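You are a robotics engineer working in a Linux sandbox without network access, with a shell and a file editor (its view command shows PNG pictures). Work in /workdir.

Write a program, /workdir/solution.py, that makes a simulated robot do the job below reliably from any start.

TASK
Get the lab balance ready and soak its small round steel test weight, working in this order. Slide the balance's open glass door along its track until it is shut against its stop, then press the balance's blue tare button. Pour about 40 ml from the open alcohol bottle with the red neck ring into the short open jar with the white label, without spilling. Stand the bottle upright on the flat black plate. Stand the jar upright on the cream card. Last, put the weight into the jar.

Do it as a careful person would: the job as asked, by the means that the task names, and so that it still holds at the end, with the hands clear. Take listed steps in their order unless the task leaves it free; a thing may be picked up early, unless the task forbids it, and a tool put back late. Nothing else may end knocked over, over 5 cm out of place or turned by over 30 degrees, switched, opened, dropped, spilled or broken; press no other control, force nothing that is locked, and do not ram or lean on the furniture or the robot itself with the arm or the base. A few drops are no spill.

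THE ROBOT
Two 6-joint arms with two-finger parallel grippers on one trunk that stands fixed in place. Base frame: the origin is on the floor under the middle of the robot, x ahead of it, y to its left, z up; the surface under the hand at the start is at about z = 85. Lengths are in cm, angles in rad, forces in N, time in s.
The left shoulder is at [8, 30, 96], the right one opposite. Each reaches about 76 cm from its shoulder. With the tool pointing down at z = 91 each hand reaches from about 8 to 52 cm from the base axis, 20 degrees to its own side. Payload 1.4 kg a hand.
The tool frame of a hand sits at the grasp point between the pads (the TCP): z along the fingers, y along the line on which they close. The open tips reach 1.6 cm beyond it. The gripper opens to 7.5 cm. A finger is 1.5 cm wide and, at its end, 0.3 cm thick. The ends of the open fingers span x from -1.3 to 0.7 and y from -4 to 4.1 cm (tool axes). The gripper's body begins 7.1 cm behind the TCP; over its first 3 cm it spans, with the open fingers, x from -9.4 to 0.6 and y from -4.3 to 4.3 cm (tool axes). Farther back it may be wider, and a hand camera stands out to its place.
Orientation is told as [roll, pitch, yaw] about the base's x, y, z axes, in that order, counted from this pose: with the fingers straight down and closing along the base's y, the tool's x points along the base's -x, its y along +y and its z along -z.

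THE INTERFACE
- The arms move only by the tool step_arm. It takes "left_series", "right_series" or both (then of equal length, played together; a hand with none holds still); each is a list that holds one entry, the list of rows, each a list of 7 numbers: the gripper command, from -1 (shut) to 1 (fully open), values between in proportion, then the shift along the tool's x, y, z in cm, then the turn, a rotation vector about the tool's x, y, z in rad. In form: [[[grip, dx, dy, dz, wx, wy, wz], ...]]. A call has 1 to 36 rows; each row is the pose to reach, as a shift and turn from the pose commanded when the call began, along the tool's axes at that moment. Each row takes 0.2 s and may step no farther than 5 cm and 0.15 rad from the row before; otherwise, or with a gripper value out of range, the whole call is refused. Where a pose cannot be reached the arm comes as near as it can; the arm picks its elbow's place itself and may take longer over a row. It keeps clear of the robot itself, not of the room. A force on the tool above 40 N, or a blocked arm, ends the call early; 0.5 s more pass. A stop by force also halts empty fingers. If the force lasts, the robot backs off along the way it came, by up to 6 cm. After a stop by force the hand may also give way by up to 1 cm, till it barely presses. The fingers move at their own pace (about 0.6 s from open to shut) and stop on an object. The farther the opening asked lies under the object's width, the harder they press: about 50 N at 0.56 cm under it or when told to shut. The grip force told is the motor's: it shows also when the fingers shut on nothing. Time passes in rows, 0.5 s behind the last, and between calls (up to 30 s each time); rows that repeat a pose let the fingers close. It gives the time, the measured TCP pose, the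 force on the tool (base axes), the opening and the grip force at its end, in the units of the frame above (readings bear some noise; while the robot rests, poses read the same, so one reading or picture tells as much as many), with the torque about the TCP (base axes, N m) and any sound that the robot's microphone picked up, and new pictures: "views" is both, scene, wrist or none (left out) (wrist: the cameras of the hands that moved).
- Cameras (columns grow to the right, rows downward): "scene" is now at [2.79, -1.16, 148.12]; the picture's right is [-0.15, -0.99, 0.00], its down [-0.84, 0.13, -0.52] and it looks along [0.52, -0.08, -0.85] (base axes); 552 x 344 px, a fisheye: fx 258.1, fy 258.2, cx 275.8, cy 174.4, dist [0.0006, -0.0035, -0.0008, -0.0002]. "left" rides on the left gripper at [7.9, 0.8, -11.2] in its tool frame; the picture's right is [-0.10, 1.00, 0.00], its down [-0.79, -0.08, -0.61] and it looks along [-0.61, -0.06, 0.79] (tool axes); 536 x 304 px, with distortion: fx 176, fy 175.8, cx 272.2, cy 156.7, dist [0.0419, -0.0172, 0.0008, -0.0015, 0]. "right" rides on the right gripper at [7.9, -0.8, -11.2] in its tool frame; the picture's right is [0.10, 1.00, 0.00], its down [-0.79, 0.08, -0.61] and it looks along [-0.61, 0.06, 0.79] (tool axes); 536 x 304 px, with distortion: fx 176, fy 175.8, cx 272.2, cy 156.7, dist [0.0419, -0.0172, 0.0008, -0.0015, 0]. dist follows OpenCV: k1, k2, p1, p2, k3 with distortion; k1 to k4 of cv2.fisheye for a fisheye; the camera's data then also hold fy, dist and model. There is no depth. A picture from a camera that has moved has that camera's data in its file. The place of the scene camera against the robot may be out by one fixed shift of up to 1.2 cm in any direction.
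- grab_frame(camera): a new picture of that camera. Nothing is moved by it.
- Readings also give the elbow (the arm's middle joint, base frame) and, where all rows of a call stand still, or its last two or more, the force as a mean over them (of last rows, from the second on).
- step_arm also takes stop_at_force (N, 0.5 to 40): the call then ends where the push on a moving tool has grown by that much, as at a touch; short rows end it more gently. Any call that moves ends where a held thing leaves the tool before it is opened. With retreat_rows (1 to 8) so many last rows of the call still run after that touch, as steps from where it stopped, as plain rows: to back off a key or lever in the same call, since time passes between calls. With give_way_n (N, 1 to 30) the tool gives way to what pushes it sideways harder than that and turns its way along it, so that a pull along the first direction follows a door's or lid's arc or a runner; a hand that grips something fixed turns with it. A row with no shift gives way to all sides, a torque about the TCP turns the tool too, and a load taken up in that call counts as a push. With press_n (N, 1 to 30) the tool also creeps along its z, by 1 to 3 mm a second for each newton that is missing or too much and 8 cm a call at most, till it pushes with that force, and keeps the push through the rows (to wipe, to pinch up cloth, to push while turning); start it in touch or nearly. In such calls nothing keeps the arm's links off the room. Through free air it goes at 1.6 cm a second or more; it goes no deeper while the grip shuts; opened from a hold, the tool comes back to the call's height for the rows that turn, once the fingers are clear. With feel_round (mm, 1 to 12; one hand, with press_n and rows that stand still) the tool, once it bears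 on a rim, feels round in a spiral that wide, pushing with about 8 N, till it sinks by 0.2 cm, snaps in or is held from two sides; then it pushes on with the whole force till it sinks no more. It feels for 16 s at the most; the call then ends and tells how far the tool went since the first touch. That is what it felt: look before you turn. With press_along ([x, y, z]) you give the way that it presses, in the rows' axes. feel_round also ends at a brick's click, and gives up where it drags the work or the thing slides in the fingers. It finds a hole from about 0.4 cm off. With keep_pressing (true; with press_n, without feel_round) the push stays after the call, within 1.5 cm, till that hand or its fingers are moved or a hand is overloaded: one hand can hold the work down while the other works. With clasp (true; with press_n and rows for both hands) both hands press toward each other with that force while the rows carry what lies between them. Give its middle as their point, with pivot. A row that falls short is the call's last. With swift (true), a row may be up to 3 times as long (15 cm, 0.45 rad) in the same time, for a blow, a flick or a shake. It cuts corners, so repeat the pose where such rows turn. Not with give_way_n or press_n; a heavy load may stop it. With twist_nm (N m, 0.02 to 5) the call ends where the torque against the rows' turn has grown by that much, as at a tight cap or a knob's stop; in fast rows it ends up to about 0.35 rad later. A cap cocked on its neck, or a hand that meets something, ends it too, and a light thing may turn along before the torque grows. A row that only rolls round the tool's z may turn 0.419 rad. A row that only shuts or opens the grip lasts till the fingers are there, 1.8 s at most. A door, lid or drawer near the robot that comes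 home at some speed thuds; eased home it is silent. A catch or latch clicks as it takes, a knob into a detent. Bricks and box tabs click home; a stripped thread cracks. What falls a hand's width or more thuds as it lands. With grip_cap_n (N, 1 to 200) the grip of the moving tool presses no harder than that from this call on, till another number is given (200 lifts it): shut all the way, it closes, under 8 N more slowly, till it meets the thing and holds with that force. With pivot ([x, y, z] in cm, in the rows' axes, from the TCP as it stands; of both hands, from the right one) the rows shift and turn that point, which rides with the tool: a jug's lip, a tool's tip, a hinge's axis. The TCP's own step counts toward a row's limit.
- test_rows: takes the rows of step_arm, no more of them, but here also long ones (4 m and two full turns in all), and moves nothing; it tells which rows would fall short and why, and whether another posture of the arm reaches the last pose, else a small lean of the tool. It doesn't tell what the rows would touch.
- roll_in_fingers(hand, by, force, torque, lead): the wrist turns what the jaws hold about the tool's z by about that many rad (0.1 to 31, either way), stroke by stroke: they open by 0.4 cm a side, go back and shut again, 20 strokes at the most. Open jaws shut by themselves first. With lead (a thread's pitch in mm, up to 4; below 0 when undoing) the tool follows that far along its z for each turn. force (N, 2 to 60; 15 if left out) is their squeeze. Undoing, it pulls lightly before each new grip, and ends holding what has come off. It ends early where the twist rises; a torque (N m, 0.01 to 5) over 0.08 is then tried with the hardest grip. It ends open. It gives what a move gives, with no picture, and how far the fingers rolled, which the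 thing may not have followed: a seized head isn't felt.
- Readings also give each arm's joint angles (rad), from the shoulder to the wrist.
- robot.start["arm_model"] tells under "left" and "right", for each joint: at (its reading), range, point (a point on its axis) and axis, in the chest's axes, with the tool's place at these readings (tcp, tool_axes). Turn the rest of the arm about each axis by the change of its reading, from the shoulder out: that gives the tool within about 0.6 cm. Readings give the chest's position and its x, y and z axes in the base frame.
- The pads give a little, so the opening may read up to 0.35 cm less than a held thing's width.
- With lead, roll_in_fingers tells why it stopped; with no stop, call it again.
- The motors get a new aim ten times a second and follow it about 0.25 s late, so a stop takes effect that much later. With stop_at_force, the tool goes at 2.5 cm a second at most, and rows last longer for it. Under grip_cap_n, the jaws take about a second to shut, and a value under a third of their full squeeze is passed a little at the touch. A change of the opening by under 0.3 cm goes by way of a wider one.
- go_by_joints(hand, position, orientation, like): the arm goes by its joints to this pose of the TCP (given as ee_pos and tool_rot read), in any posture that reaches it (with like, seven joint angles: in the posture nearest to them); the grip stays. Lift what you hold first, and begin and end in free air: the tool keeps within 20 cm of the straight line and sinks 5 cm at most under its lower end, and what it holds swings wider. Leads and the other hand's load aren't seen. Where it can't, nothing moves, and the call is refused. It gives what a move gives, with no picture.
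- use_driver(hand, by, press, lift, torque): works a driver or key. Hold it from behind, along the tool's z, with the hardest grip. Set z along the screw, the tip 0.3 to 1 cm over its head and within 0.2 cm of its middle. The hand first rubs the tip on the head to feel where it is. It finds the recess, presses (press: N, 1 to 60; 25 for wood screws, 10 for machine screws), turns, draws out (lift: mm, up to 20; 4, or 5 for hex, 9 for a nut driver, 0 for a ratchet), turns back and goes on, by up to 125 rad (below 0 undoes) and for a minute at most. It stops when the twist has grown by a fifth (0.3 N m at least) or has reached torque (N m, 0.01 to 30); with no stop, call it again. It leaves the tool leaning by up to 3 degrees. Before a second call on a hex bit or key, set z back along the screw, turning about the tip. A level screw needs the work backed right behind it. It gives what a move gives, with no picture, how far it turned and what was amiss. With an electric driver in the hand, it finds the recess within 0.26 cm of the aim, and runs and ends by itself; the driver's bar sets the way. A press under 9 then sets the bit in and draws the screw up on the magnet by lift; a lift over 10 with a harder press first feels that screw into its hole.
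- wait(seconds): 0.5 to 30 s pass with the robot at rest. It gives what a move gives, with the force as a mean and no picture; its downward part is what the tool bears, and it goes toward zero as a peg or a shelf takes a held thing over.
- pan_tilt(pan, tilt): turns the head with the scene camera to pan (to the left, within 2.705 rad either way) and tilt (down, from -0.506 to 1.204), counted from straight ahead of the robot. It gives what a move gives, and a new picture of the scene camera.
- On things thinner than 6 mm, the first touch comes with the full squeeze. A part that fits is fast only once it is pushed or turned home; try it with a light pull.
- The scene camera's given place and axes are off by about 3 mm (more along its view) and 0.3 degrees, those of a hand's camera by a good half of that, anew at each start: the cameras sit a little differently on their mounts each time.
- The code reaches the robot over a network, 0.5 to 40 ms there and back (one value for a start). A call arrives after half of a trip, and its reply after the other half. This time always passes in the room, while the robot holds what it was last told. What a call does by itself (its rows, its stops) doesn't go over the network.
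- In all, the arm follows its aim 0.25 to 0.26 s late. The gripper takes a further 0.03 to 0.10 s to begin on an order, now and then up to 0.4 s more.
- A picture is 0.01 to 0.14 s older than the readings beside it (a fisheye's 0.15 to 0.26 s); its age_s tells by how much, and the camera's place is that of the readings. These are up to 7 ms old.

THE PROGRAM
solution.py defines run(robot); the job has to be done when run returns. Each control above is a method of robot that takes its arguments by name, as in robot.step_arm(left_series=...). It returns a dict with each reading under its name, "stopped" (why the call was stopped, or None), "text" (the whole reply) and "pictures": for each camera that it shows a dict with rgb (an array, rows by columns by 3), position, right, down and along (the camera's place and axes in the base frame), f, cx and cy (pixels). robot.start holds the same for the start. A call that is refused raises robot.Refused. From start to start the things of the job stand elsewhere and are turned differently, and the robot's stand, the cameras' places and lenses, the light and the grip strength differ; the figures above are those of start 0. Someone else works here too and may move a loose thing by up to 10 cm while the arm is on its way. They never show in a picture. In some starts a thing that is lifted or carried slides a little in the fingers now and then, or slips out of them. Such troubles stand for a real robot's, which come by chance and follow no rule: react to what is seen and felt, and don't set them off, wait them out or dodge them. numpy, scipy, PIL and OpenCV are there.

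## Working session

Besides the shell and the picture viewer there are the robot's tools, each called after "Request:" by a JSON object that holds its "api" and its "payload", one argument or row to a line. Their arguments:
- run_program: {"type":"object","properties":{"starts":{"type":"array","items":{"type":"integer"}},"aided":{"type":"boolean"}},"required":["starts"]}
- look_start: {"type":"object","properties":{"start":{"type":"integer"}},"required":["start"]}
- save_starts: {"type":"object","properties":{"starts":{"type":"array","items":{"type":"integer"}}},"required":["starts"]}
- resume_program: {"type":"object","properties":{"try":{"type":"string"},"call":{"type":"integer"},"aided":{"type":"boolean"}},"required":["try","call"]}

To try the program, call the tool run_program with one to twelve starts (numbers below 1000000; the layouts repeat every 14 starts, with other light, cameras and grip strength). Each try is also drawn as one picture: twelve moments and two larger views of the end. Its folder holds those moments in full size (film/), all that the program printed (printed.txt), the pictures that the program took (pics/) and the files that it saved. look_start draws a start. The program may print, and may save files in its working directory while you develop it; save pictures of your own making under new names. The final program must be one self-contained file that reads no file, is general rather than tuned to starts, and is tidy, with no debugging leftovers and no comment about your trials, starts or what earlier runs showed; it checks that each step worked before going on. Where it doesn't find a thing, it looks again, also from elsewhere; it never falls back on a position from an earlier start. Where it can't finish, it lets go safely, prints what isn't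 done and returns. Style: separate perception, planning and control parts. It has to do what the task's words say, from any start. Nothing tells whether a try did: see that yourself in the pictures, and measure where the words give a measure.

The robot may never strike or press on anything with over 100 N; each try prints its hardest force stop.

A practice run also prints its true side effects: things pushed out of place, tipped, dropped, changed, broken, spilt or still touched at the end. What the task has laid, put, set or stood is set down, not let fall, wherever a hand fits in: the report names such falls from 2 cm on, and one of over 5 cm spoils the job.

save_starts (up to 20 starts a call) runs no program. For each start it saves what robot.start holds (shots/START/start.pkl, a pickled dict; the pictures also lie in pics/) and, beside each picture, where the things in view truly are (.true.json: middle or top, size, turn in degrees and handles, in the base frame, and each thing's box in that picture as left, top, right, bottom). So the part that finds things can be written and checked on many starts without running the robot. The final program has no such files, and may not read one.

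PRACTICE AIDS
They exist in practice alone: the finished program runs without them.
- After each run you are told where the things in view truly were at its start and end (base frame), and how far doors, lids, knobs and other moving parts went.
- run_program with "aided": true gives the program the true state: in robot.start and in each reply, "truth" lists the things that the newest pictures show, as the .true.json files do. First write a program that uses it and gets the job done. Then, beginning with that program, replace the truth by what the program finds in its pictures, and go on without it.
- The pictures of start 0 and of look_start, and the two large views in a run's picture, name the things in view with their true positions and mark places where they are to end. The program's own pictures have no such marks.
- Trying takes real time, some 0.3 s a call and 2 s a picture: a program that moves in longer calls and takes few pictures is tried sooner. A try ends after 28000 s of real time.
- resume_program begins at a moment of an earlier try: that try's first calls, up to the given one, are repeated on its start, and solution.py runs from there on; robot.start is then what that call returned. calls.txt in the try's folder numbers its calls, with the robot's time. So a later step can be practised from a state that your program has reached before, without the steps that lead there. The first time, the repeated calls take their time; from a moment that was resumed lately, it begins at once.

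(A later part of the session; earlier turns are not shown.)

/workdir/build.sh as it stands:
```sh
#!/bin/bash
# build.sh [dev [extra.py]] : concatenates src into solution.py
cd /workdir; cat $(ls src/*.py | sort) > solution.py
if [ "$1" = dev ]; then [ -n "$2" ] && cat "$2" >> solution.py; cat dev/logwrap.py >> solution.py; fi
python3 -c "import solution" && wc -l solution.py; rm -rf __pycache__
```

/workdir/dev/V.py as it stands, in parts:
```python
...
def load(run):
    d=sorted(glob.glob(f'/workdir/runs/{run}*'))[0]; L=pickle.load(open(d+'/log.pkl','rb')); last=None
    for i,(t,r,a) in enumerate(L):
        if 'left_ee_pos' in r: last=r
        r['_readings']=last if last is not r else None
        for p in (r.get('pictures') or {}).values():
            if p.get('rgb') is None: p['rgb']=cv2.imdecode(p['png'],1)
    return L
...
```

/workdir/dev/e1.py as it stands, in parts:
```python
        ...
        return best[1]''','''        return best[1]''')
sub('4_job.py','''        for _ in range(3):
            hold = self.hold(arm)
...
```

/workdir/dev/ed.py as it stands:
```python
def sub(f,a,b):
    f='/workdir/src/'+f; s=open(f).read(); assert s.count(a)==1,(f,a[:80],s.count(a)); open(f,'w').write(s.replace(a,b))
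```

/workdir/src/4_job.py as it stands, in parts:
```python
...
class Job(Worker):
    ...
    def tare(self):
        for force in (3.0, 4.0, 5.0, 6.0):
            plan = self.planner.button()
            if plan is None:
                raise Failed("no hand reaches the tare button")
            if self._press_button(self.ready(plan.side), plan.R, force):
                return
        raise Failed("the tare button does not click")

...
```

```bash
cd /workdir; grep -n "tare\|BUTTON\|press" runs/030_start2/log.txt | cut -c1-170; awk '$1>=185 && $1<=300' runs/030_start2/log.txt | grep -v "align True" | cut -c1-150 | sed 's/ | [a-z]*\[.*//' | head -60; echo; awk '$1>=255 && $1<=284' runs/030_start8/log.txt | cut -c1-190
```

```text
21: 29   BUTTON left 4.46 -45.81 55.0 0.0
22: 32 tare/ready L fin+64 wei+78 jar+60 car+85 bal?88 pla+89 bea+65 but+86 | d 0.43 1.3 | car[ 0.3 -0.2] pla[ 0.5 -0.2] jar[ 0.6 -0.1] wei[ 0.4 -0.1] button -0.0
23: 34 tare/ready L fin+62 jar+60 wei+87 car+86 bal+83 pla+88 bot+91 bea+66 but+88 kno+95 | d 0.10 0.2 | car[ 0.3 -0.2] pla[ 0.5 -0.3] bot[ 0.4 -0.2] jar[ 0.5 -0.1] wei[ 
24: 37 tare/_press_button:2216/align L fin+94 bal+74 car+98 bot+67 pla+93 bea+77 but+96 | d 0.14 0.1 | car[ 0.3 -0.2] pla[ 0.5 -0.2] bot[ 0.4 -0.2] button -0.0
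26: 39 tare/_press_button:2217/align L fin+93 bal?58 car+98 bot+71 pla+89 bea+90 but+87 | d 0.17 0.1 | car[ 0.3 -0.2] pla[ 0.4 -0.2] bot[ 0.3 -0.2] button -0.0
28: 44 tare/_press_button:2219/align L bal+67 car+98 bot+70 pla+90 bea+89 but+88 | d 0.08 0.0 | car[ 0.3 -0.2] pla[ 0.4 -0.2] bot[ 0.3 -0.2] button -0.0
29: 47 tare/_press_button:2219/align L bal+73 car+98 bot+64 pla+86 bea+83 but+90 | d 0.06 0.0 | car[ 0.3 -0.2] pla[ 0.4 -0.2] bot[ 0.3 -0.2] button -0.0
31: 49 !! tare/_press_button:2222 None ['heard: click']
32: 51   press True
188 stand:2300/confirm R fin+98 pla+91 bot+77 car+95 bal+74 bea+59 kno+97 | d 0.10 0.0
189 stand:2285/confirm S car+80 jar+74 wei+78 bot+64 pla+84 bal+94 bea+70 but+94 kno+72
189   TAKE jar left 5.0 head -19.25 lean 50.0
193 stand:2288/holding/travel/confirm L fin+73 wei+82 jar+57 car+93 bal+86 but+88 kno+94 | d 0.15 0.0
195 stand:2288/holding/travel/confirm L fin+94 wei+83 jar+50 car+95 bal+78 pla+93 bot+72 bea+87 | d 0.06 0.0
197 stand:2288/holding/_grip:2074/align/confirm L fin+92 jar+61 wei+85 car+93 bal?86 pla+90 bot+71 bea+70 | d 0.04 0.1
200 stand:2288/holding/_grip:2077/align/confirm L fin+93 jar+63 wei+68 car+94 bal?80 pla+93 bot+74 bea+83 | d 0.03 0.0
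204 stand:2288/holding/_grip:2077/align/confirm L fin+92 jar+58 wei!51 car+95 bal?82 pla+90 bot+67 bea+83 | d 0.11 0.1
207 stand:2288/holding/_grip:2082 L jar+58 wei+69 car+88 bal?82 pla+92 bot+72 bea+84 | d 0.15 0.1 | tilt 0.0 z 2.03 true 0 err [ 0.28 -0.11 -0.17] | c
217   find jar scene True [52.51  9.42 85.  ] [52.46  9.74 85.  ] 0.0 [0.69 1.  ]
218 stand:2285/confirm S car+79 jar+70 wei+76 pla+86 bot+71 bal+94 bea+75 but+94 kno+74
218   TAKE jar left 5.0 head -23.57 lean 50.0
220 stand:2288/holding/travel/confirm L fin+91 wei+82 jar+57 car+94 bal+91 but?80 | d 0.06 0.0
222 stand:2288/holding/travel/confirm L fin+95 wei+80 jar+43 car+96 bal+75 pla+90 bot+71 bea+89 | d 0.05 0.1
224 stand:2288/holding/_grip:2074/align/confirm L fin+84 jar+67 wei+65 car+96 bal+80 pla+93 bot+70 bea+77 | d 0.05 0.0
228 stand:2288/holding/_grip:2077/align/confirm L fin+79 jar+68 wei+56 car+95 bal+86 pla+82 bot+71 bea+74 | d 0.15 0.1
231 stand:2288/holding/_grip:2077/align/confirm L fin+76 jar+60 car+97 bal+77 pla+90 bot+67 bea+85 | d 0.09 0.0
234 stand:2288/holding/_grip:2082 L jar+47 car+97 bal+82 pla+93 bot+71 bea+85 | d 0.05 0.0 | tilt 0.2 z 0.13 true 1 err [ 0.53 -0.1  -0.17]
239   find jar scene True [52.43  9.81 85.  ] [52.22 10.03 85.  ] 0.0 [0.69 1.  ]
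240 stand:2285/confirm S car+79 jar+67 wei+74 pla+86 bot+69 bal+93 bea+75 but+94 kno+72
240   TAKE jar left 5.0 head -23.38 lean 50.0
242 stand:2288/holding/travel/confirm L fin+91 wei+77 jar+55 car+95 bal+85 but?85 | d 0.05 0.0
244 stand:2288/holding/travel/confirm L fin+93 wei+83 jar+57 car+95 bal+75 pla+95 bot+72 bea+86 | d 0.06 0.0
246 stand:2288/holding/_grip:2074/align/confirm L fin+81 jar+72 wei+68 car+94 bal+88 pla+94 bot+73 bea+74 | d 0.07 0.0
250 stand:2288/holding/_grip:2077/align/confirm L fin+82 jar+66 wei+66 car+94 bal+86 pla+92 bot+70 bea+82 | d 0.05 0.0
253 stand:2288/holding/_grip:2077/align/confirm L fin+78 jar+59 car+97 bal?86 pla+93 bot+68 bea+79 | d 0.08 0.0
256 stand:2288/holding/_grip:2082 L jar+60 car+97 bal+81 pla+92 bot+71 bea+80 | d 0.10 0.1 | tilt 0.3 z 2.11 true 0 err [ 0.32 -0.04 -0.09]
258 stand:2298/travel/_cy/_carry L jar+57 car+99 bal+76 pla+92 bot+68 bea+86 | d 0.10 0.0 | tilt 0.6 z 2.56 true 1 err [ 0.36 -0.21 -0.14]
260 stand:2298/travel/confirm L jar+55 car+99 bal+83 pla+93 bot+71 bea+81 | d 0.05 0.0 | tilt 2.1 z -0.01 true 5 err [ 0.61 -0.25 -0.32]
265   find jar scene True [52.6   2.79 85.  ] [52.68  2.75 85.  ] 0.0 [0.69 1.  ]
266 stand:2285/confirm S car+79 jar+69 wei+78 pla+86 bot+70 bal+94 bea+76 but+94 kno+74
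266   TAKE jar left 5.0 head -30.28 lean 50.0
268 stand:2288/holding/travel/confirm L fin+95 wei+83 jar+59 car+98 bal+76 pla+95 bot+71 bea+82 but+84 | d 0.03 0.0
270 stand:2288/holding/travel/confirm L fin+87 wei+71 jar+49 car+95 bal+81 pla+94 bot+73 bea+92 | d 0.05 0.0
272 stand:2288/holding/_grip:2074/align/confirm L fin+92 jar+70 car+96 bal+87 pla+92 bot+68 | d 0.02 0.0
275 stand:2288/holding/_grip:2077/align/confirm L fin+96 jar+66 car+97 bal+91 pla+93 bot+67 bea?82 | d 0.07 0.0
278 stand:2288/holding/_grip:2077/align/confirm L fin+92 jar+53 car+98 bal+94 pla+88 bot+69 bea?76 | d 0.03 0.0
281 stand:2288/holding/_grip:2082 L jar+57 car+98 bal+85 pla+88 bot+69 bea+86 | d 0.04 0.0 | tilt 0.3 z 2.19 true 0 err [ 0.36 -0.16 -0.01]
283 stand:2298/travel/_cy/_carry L jar+57 car+97 pla+91 bot+70 bal+77 bea?82 kno+73 | d 0.09 0.1 | tilt 0.8 z 2.63 true 1 err [ 0.32 -0.18 -0.07] | ca
285 stand:2298/align/confirm L jar+56 car+98 pla+89 bot+75 bal+68 kno+70 | d 0.05 0.0 | tilt 0.1 z 2.35 true 0 err [ 0.27 -0.15 -0.05]
288 stand:2299/set_down:2104/align L jar+54 car+97 pla+93 bot+73 bal+82 kno+71 | d 0.04 0.0 | tilt 0.3 z 0.67 true 0 err [ 0.34 -0.22 -0.13]
290 stand:2299/set_down:2107 L jar+55 car+85 pla+91 bot+62 bal+85 kno+72 | d 0.07 0.0 | tilt 0.3 z -0.04 true 0 err [ 0.35 -0.14 -0.14]
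294 stand:2300/confirm L fin+87 car+96 jar+65 pla+87 bot?83 bal+86 kno+86 | d 0.16 0.1
295 soak/holding/confirm S car+63 jar+55 pla+85 bot+70 bal+90 bea+77 but+94 kno+74
295   find weight scene False [53.77 26.02 85.  ]   [0. 0.]
295   TAKE weight left 4.8 head -4.78 lean 38.0
298 soak/holding/travel/confirm L fin+82 wei+90 car+94 jar+64 bal+83 pla+94 bot+72 bea?85 | d 0.10 0.1
300 soak/holding/travel/confirm L fin+97 wei+85 car+92 jar+62 bal+71 bot+72 bea?94 but+81 | d 0.12 0.1

258 stand:2299/set_down:2104/align L jar+59 car+96 pla+87 bot+71 bal+94 bea+83 | d 0.11 0.0 | tilt 0.2 z 0.69 true 0 err [ 0.6   0.26 -0.11] | car[0.4 0.4] pla[0.4 0.2] bot[0.4 0.4]
258   align True [-0.    0.01 -0.04] [ 0.15  0.14 -0.15]
260 stand:2299/set_down:2107 L jar+57 car+97 pla+85 bot+70 bal+88 bea+78 | d 0.04 0.0 | tilt 0.3 z -0.05 true 0 err [ 0.6   0.2  -0.15] | car[0.4 0.3] pla[0.4 0.2] bot[0.4 0.4]
264 stand:2300/confirm L fin+97 car+96 jar+71 pla+90 bot+64 bal+84 | d 0.08 0.0 | car[0.4 0.4] pla[0.4 0.2] bot[0.4 0.4] jar[0.6 0.2]
265 soak/holding/confirm S jar+60 car+80 bot+58 pla+88 bal+90 bea+74 but+93 kno+76 | car[0.4 0.4] pla[0.4 0.2] bot[0.4 0.4] jar[0.6 0.1]
265   find weight scene False [47.21 39.22 85.  ]   [0. 0.]
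265   TAKE weight left 5.0 head 12.63 lean 30.0
268 soak/holding/travel/confirm L fin+95 wei+82 car+97 jar+67 pla+96 bot+71 bal?82 bea+84 | d 0.16 0.1 | car[0.4 0.4] pla[0.4 0.2] bot[0.4 0.4] jar[0.6 0.1] wei[0.4 0.4]
270 soak/holding/travel/confirm L fin+95 wei+80 car+97 jar+60 bal+86 but+85 | d 0.12 0.0 | car[0.4 0.4] jar[0.6 0.2] wei[0.4 0.4]
272 soak/holding/_grip:2074/align/confirm L fin+97 wei+83 car+88 bal?94 but+95 kno+70 | d 0.11 0.1 | car[0.4 0.4] wei[0.4 0.4]
272   align True [-0.1  -0.02 -0.01] [0.18 0.27 0.04]
275 soak/holding/_grip:2077/align/confirm L fin+94 wei+79 bal?95 but?93 kno+97 | d 0.09 0.0 | wei[0.4 0.4]
275   align True [-0.03  0.19  0.03] [0.22 0.18 0.11]
277 soak/holding/_grip:2077/align/confirm L fin+97 wei+78 bal?91 but+96 | d 0.03 0.0 | wei[0.4 0.4]
277   align True [-0.11  0.02 -0.02] [-0.05 -0.12  0.03]
282 soak/holding/inspect_weight L fin+95 wei+59 car+92 bal+84 but+90 kno+81 | d 0.04 0.1 | car[0.4 0.4] wei[-1.2  0. ]
282   find weight left True [47.24 39.22 85.  ] [48.88 39.61 85.  ] 0.0 [0.87 1.  ]
282   INSPECT False [48.88 39.61 -0.99] [([48.4, 39.2, 86.8], -97.0, 0)]
282   TAKE weight left 5.0 head 12.64 lean 30.0
```

```bash
cd /workdir/dev; export MALLOC_TRIM_THRESHOLD_=1000000000 MALLOC_MMAP_THRESHOLD_=1000000000; python3 - <<'E'
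import pickle,numpy as np
L=pickle.load(open('../runs/030_start8/log.pkl','rb'))
for i in range(275,284):
    t,r,a=L[i]; print(i,t[-34:],a['tool'],r.get('left_opening'),r.get('left_grip_force'),r.get('left_ee_pos'),[(x['centre'],x['tilt'],x['yaw']) for x in r.get('truth',[]) if x['name']=='test weight'], r.get('stopped'))
L=pickle.load(open('../runs/030_start2/log.pkl','rb'))
for i in range(46,52):
    t,r,a=L[i]; print(i,t[-24:],r.get('left_ee_pos'),r.get('left_ft_force'),[(x.get('now')) for x in r.get('truth',[]) if 'tare' in x['name']])
E
python3 V.py 030_start8 2 1.6 weight 277 282
```

```text
275 k/holding/_grip:2077/align/confirm grab_frame None None None [([46.8, 38.8, 86.8], 0, -62.0)] None
276 soak/holding/_grip:2077/align step_arm 4.97 0.0 [46.48, 38.65, 89.0] [([46.8, 38.8, 86.8], 0, -62.0)] None
277 k/holding/_grip:2077/align/confirm grab_frame None None None [([46.8, 38.8, 86.8], 0, -62.0)] None
278 soak/holding/_grip:2077/_shut_on step_arm 0.01 8.3 [46.57, 38.58, 88.82] [([48.4, 39.2, 86.8], 0, -97.0)] None
279 soak/holding/_grip:2077/_shut_on step_arm 5.02 0.1 [46.58, 38.57, 88.82] [([48.4, 39.2, 86.8], 0, -97.0)] None
280 soak/holding/_grip:2084 step_arm 5.02 0.1 [44.22, 38.12, 92.58] [([48.4, 39.2, 86.8], 0, -97.0)] None
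281 soak/holding/inspect_weight/travel step_arm 5.02 0.0 [42.89, 37.64, 92.15] [([48.4, 39.2, 86.8], 0, -97.0)] None
282 soak/holding/inspect_weight grab_frame None None None [([48.4, 39.2, 86.8], 0, -97.0)] None
283 soak/holding/travel step_arm 5.02 0.1 [45.75, 38.58, 92.89] [([48.4, 39.2, 86.8], 0, -97.0)] None
46 _press_button:2219/align [66.81, 13.01, 93.11] [6.3, -0.1, 0.2] [-0.0]
47 _press_button:2219/align None None [-0.0]
48 tare/_press_button:2221 [67.3, 12.59, 92.74] [-1.1, -0.1, 0.7] [0.06]
49 tare/_press_button:2222 [67.27, 12.62, 92.66] [3.4, -0.6, 2.3] [0.13]
50 tare/_press_button:2223 [66.99, 13.06, 92.76] [-2.2, 0.0, -1.1] [-0.0]
51 tare/_press_button:2224 [66.13, 14.32, 95.46] [-2.9, -0.6, -2.2] [-0.0]
```

View /tmp/v.png

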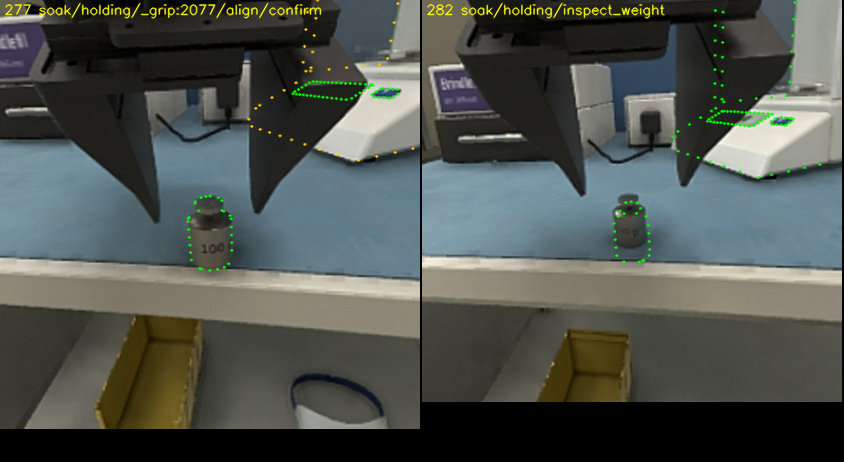

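```bash
cd /workdir/dev; cat > s9.py <<'E'
import pickle,glob,numpy as np
for d in sorted(glob.glob('/workdir/runs/02[015789]*')+glob.glob('/workdir/runs/03*')):
    try: L=pickle.load(open(d+'/log.pkl','rb'))
    except OSError: continue
    o=[]; b=[]
    for i,(t,r,a) in enumerate(L):
        if t.startswith('soak') and '_shut_on' in t and a['tool']=='step_arm':
            side='left' if 'left_series' in a['args'] else 'right'
            if a['args'][side+'_series'][0][0][0]==-1: o.append('%.1f'%r[side+'_opening'])
        if t.startswith('tare'): b+=[x['now'] for x in r.get('truth',[]) if 'tare' in x['name']]
    print(d.split('/')[-1].replace('_start',':'),','.join(o),('b%.2f'%max(b)) if b else '',end='; ')
E
python3 s9.py
```

```text
020:1  b0.20; 020:11  b0.20; 020:12  b0.20; 020:13  b0.20; 020:14  b0.20; 020:4  b0.20; 021:15  b0.20; 021:16  b0.20; 021:17  b0.20; 021:19  b0.20; 021:20  b0.20; 021:21  b0.20; 021:22  b0.20; 021:23  b0.20; 021:27  b0.20; 021:41  b0.20; 025:18 1.4 b0.20; 025:25 1.4 b0.20; 025:26 1.4 b0.20; 025:28 2.3,1.4 b0.20; 025:37 1.4 b0.20; 025:55 1.5 b0.20; 027:1 1.4,1.4 b0.20; 027:12 1.4,2.3,2.3,2.3,1.4 b0.20; 027:4 1.4,1.4 b0.20; 028:100 2.3,1.4 ; 028:101 1.4 ; 028:102 2.3,2.3,1.4 ; 028:103 1.4 ; 028:104 1.4 ; 028:105 1.4 ; 028:106 1.4 ; 028:107 1.4 ; 028:109 1.4 ; 028:111 2.3,1.4 ; 028:98 2.3,1.4 ; 028:99 1.5 ; 029:2 1.4 b0.20; 029:5 1.4 b0.20; 029:8  b0.20; 030:2 1.4 b0.13; 030:3 1.5 b0.20; 030:5 1.4 b0.20; 030:8 0.0,1.4 b0.20; 
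```

```bash
cd /workdir/dev; export MALLOC_TRIM_THRESHOLD_=1000000000 MALLOC_MMAP_THRESHOLD_=1000000000; python3 - <<'E'
import pickle,numpy as np
L=pickle.load(open('../runs/027_start12/log.pkl','rb'))
for i in range(255,272):
    t,r,a=L[i]; print(i,t[-24:],a['tool'][:4],r.get('left_opening'),r.get('left_grip_force'),r.get('left_ee_pos'),[(x['centre'],x['tilt'],x['yaw']) for x in r.get('truth',[]) if x['name']=='test weight'], r.get('stopped'))
E
grep "TAKE weight" ../runs/027_start12/log.txt ../runs/028_start{100,102,111,98,101,103,104,105,106,107,109,99}/log.txt ../runs/030_start8/log.txt | sed 's/.*runs.//; s/.log.txt//'; grep -n "weight" ../src/0_base.py ../src/1b_bodies.py
```

```text
255 _grip:2032/align/confirm grab None None None [([55.6, 10.9, 86.8], 0, 161.0)] None
256 holding/_grip:2032/align step 5.03 0.0 [17.79, 51.05, 101.23] [([55.6, 10.9, 86.8], 0, 161.0)] None
257 _grip:2032/align/confirm grab None None None [([55.6, 10.9, 86.8], 0, 161.0)] None
258 ding/_grip:2032/_shut_on step 5.03 0.0 [17.78, 51.04, 101.23] [([55.5, 10.9, 86.8], 0, 158.0)] None
259 ding/_grip:2032/_shut_on step 5.03 0.0 [17.78, 51.04, 101.24] [([55.5, 10.9, 86.8], 0, 158.0)] None
260 ding/_grip:2032/_shut_on step 5.03 0.0 [17.78, 51.04, 101.24] [([55.5, 10.9, 86.8], 0, 158.0)] None
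261 ding/_grip:2032/_shut_on step 5.03 0.0 [17.78, 51.04, 101.24] [([55.5, 10.9, 86.8], 0, 157.0)] None
262 ding/_grip:2032/_shut_on step 5.03 0.1 [17.78, 51.04, 101.24] [([55.5, 10.9, 86.8], 0, 157.0)] None
263 ding/_grip:2032/_shut_on step 5.03 0.1 [17.77, 51.04, 101.24] [([55.5, 10.9, 86.8], 0, 157.0)] None
264 ding/_grip:2032/_shut_on step 5.03 0.0 [17.77, 51.03, 101.24] [([55.5, 10.9, 86.8], 0, 157.0)] None
265 ding/_grip:2032/_shut_on step 5.03 0.0 [17.77, 51.03, 101.24] [([55.5, 10.9, 86.8], 0, 157.0)] None
266 ding/_grip:2032/_shut_on step 5.03 0.0 [17.77, 51.03, 101.24] [([55.5, 10.9, 86.8], 0, 157.0)] None
267 soak/holding/_grip:2038 step 5.03 0.2 [17.77, 51.03, 101.24] [([55.5, 10.9, 86.8], 0, 157.0)] None
268 ht/ready/withdraw/travel step 5.03 0.1 [17.76, 51.03, 101.26] [([55.5, 10.9, 86.8], 0, 157.0)] None
269 ng/inspect_weight/travel step 5.03 0.0 [51.49, 12.3, 92.8] [([62.6, 10.2, 86.8], 0, 158.0)] None
270 k/holding/inspect_weight grab None None None [([62.6, 10.2, 86.8], 0, 158.0)] None
271 soak/holding/travel step 5.03 0.1 [58.48, 11.3, 92.6] [([62.6, 10.2, 86.8], 0, 158.0)] None
027_start12:209   TAKE weight left 5.0 head -3.87 lean 30.0
027_start12:245   TAKE weight right 4.4 head 39.44 lean 44.0
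027_start12:270   TAKE weight left 3.8 head -19.13 lean 50.0
028_start100:157   TAKE weight left 4.8 head -4.57 lean 38.0
028_start102:134   TAKE weight left 5.0 head 15.62 lean 30.0
028_start111:130   TAKE weight right 4.8 head 19.19 lean 38.0
028_start98:148   TAKE weight left 5.0 head 7.9 lean 30.0
028_start101:187   TAKE weight left 5.0 head 11.25 lean 30.0
028_start103:220   TAKE weight left 4.8 head -5.01 lean 38.0
028_start104:154   TAKE weight left 5.0 head -0.13 lean 30.0
028_start105:149   TAKE weight right 3.8 head 45.96 lean 50.0
028_start106:165   TAKE weight left 5.0 head 12.47 lean 30.0
028_start107:170   TAKE weight left 5.0 head 2.89 lean 30.0
028_start109:161   TAKE weight left 5.0 head 19.67 lean 30.0
028_start99:169   TAKE weight left 5.0 head -0.32 lean 30.0
030_start8:265   TAKE weight left 5.0 head 12.63 lean 30.0
030_start8:282   TAKE weight left 5.0 head 12.64 lean 30.0
../src/0_base.py:1:"""Shut the balance's door, tare it, pour alcohol into the jar, stand both away and soak the weight.
../src/0_base.py:46:    "weight": Round((1.2, 0), (1.2, 2.43), (0.9, 2.59), (0.4, 2.6), (0.4, 3.1), (0.74, 3.23), (0.74, 3.47), (0.5, 3.6)),
../src/0_base.py:50:LOADS = {"bottle": 1.5, "jar": 1.0, "weight": 1.0}
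../src/0_base.py:51:SQUEEZES = {"bottle": 30.0, "jar": 20.0, "weight": 15.0}
../src/0_base.py:52:WIDTHS = {"bottle": 6.2, "jar": 5.6, "weight": 1.5}
../src/1b_bodies.py:107:    "weight": Body([turned(*SHAPES["weight"].profile[part] - (0.035, 0))
../src/1b_bodies.py:121:LYING = Pose(np.array([-WEIGHT_MIDDLE, 0.0, SHAPES["weight"].radius]), rot([0, np.pi / 2, 0]))
../src/1b_bodies.py:124:                 "jar": 0.42, "beaker": 0.48, "weight": 0.56, "lying weight": 0.33, "fingers": 0.7}
```

```bash
cd /workdir/dev; python3 - <<'E'
from ed import sub
sub('4_job.py','for force in (3.0, 4.0, 5.0, 6.0):','for force in (4.5, 5.5, 6.5, 8.0):')
E
cd ..; ./build.sh dev; awk 'length>120' src/*.py
```

```text
2489 solution.py
```

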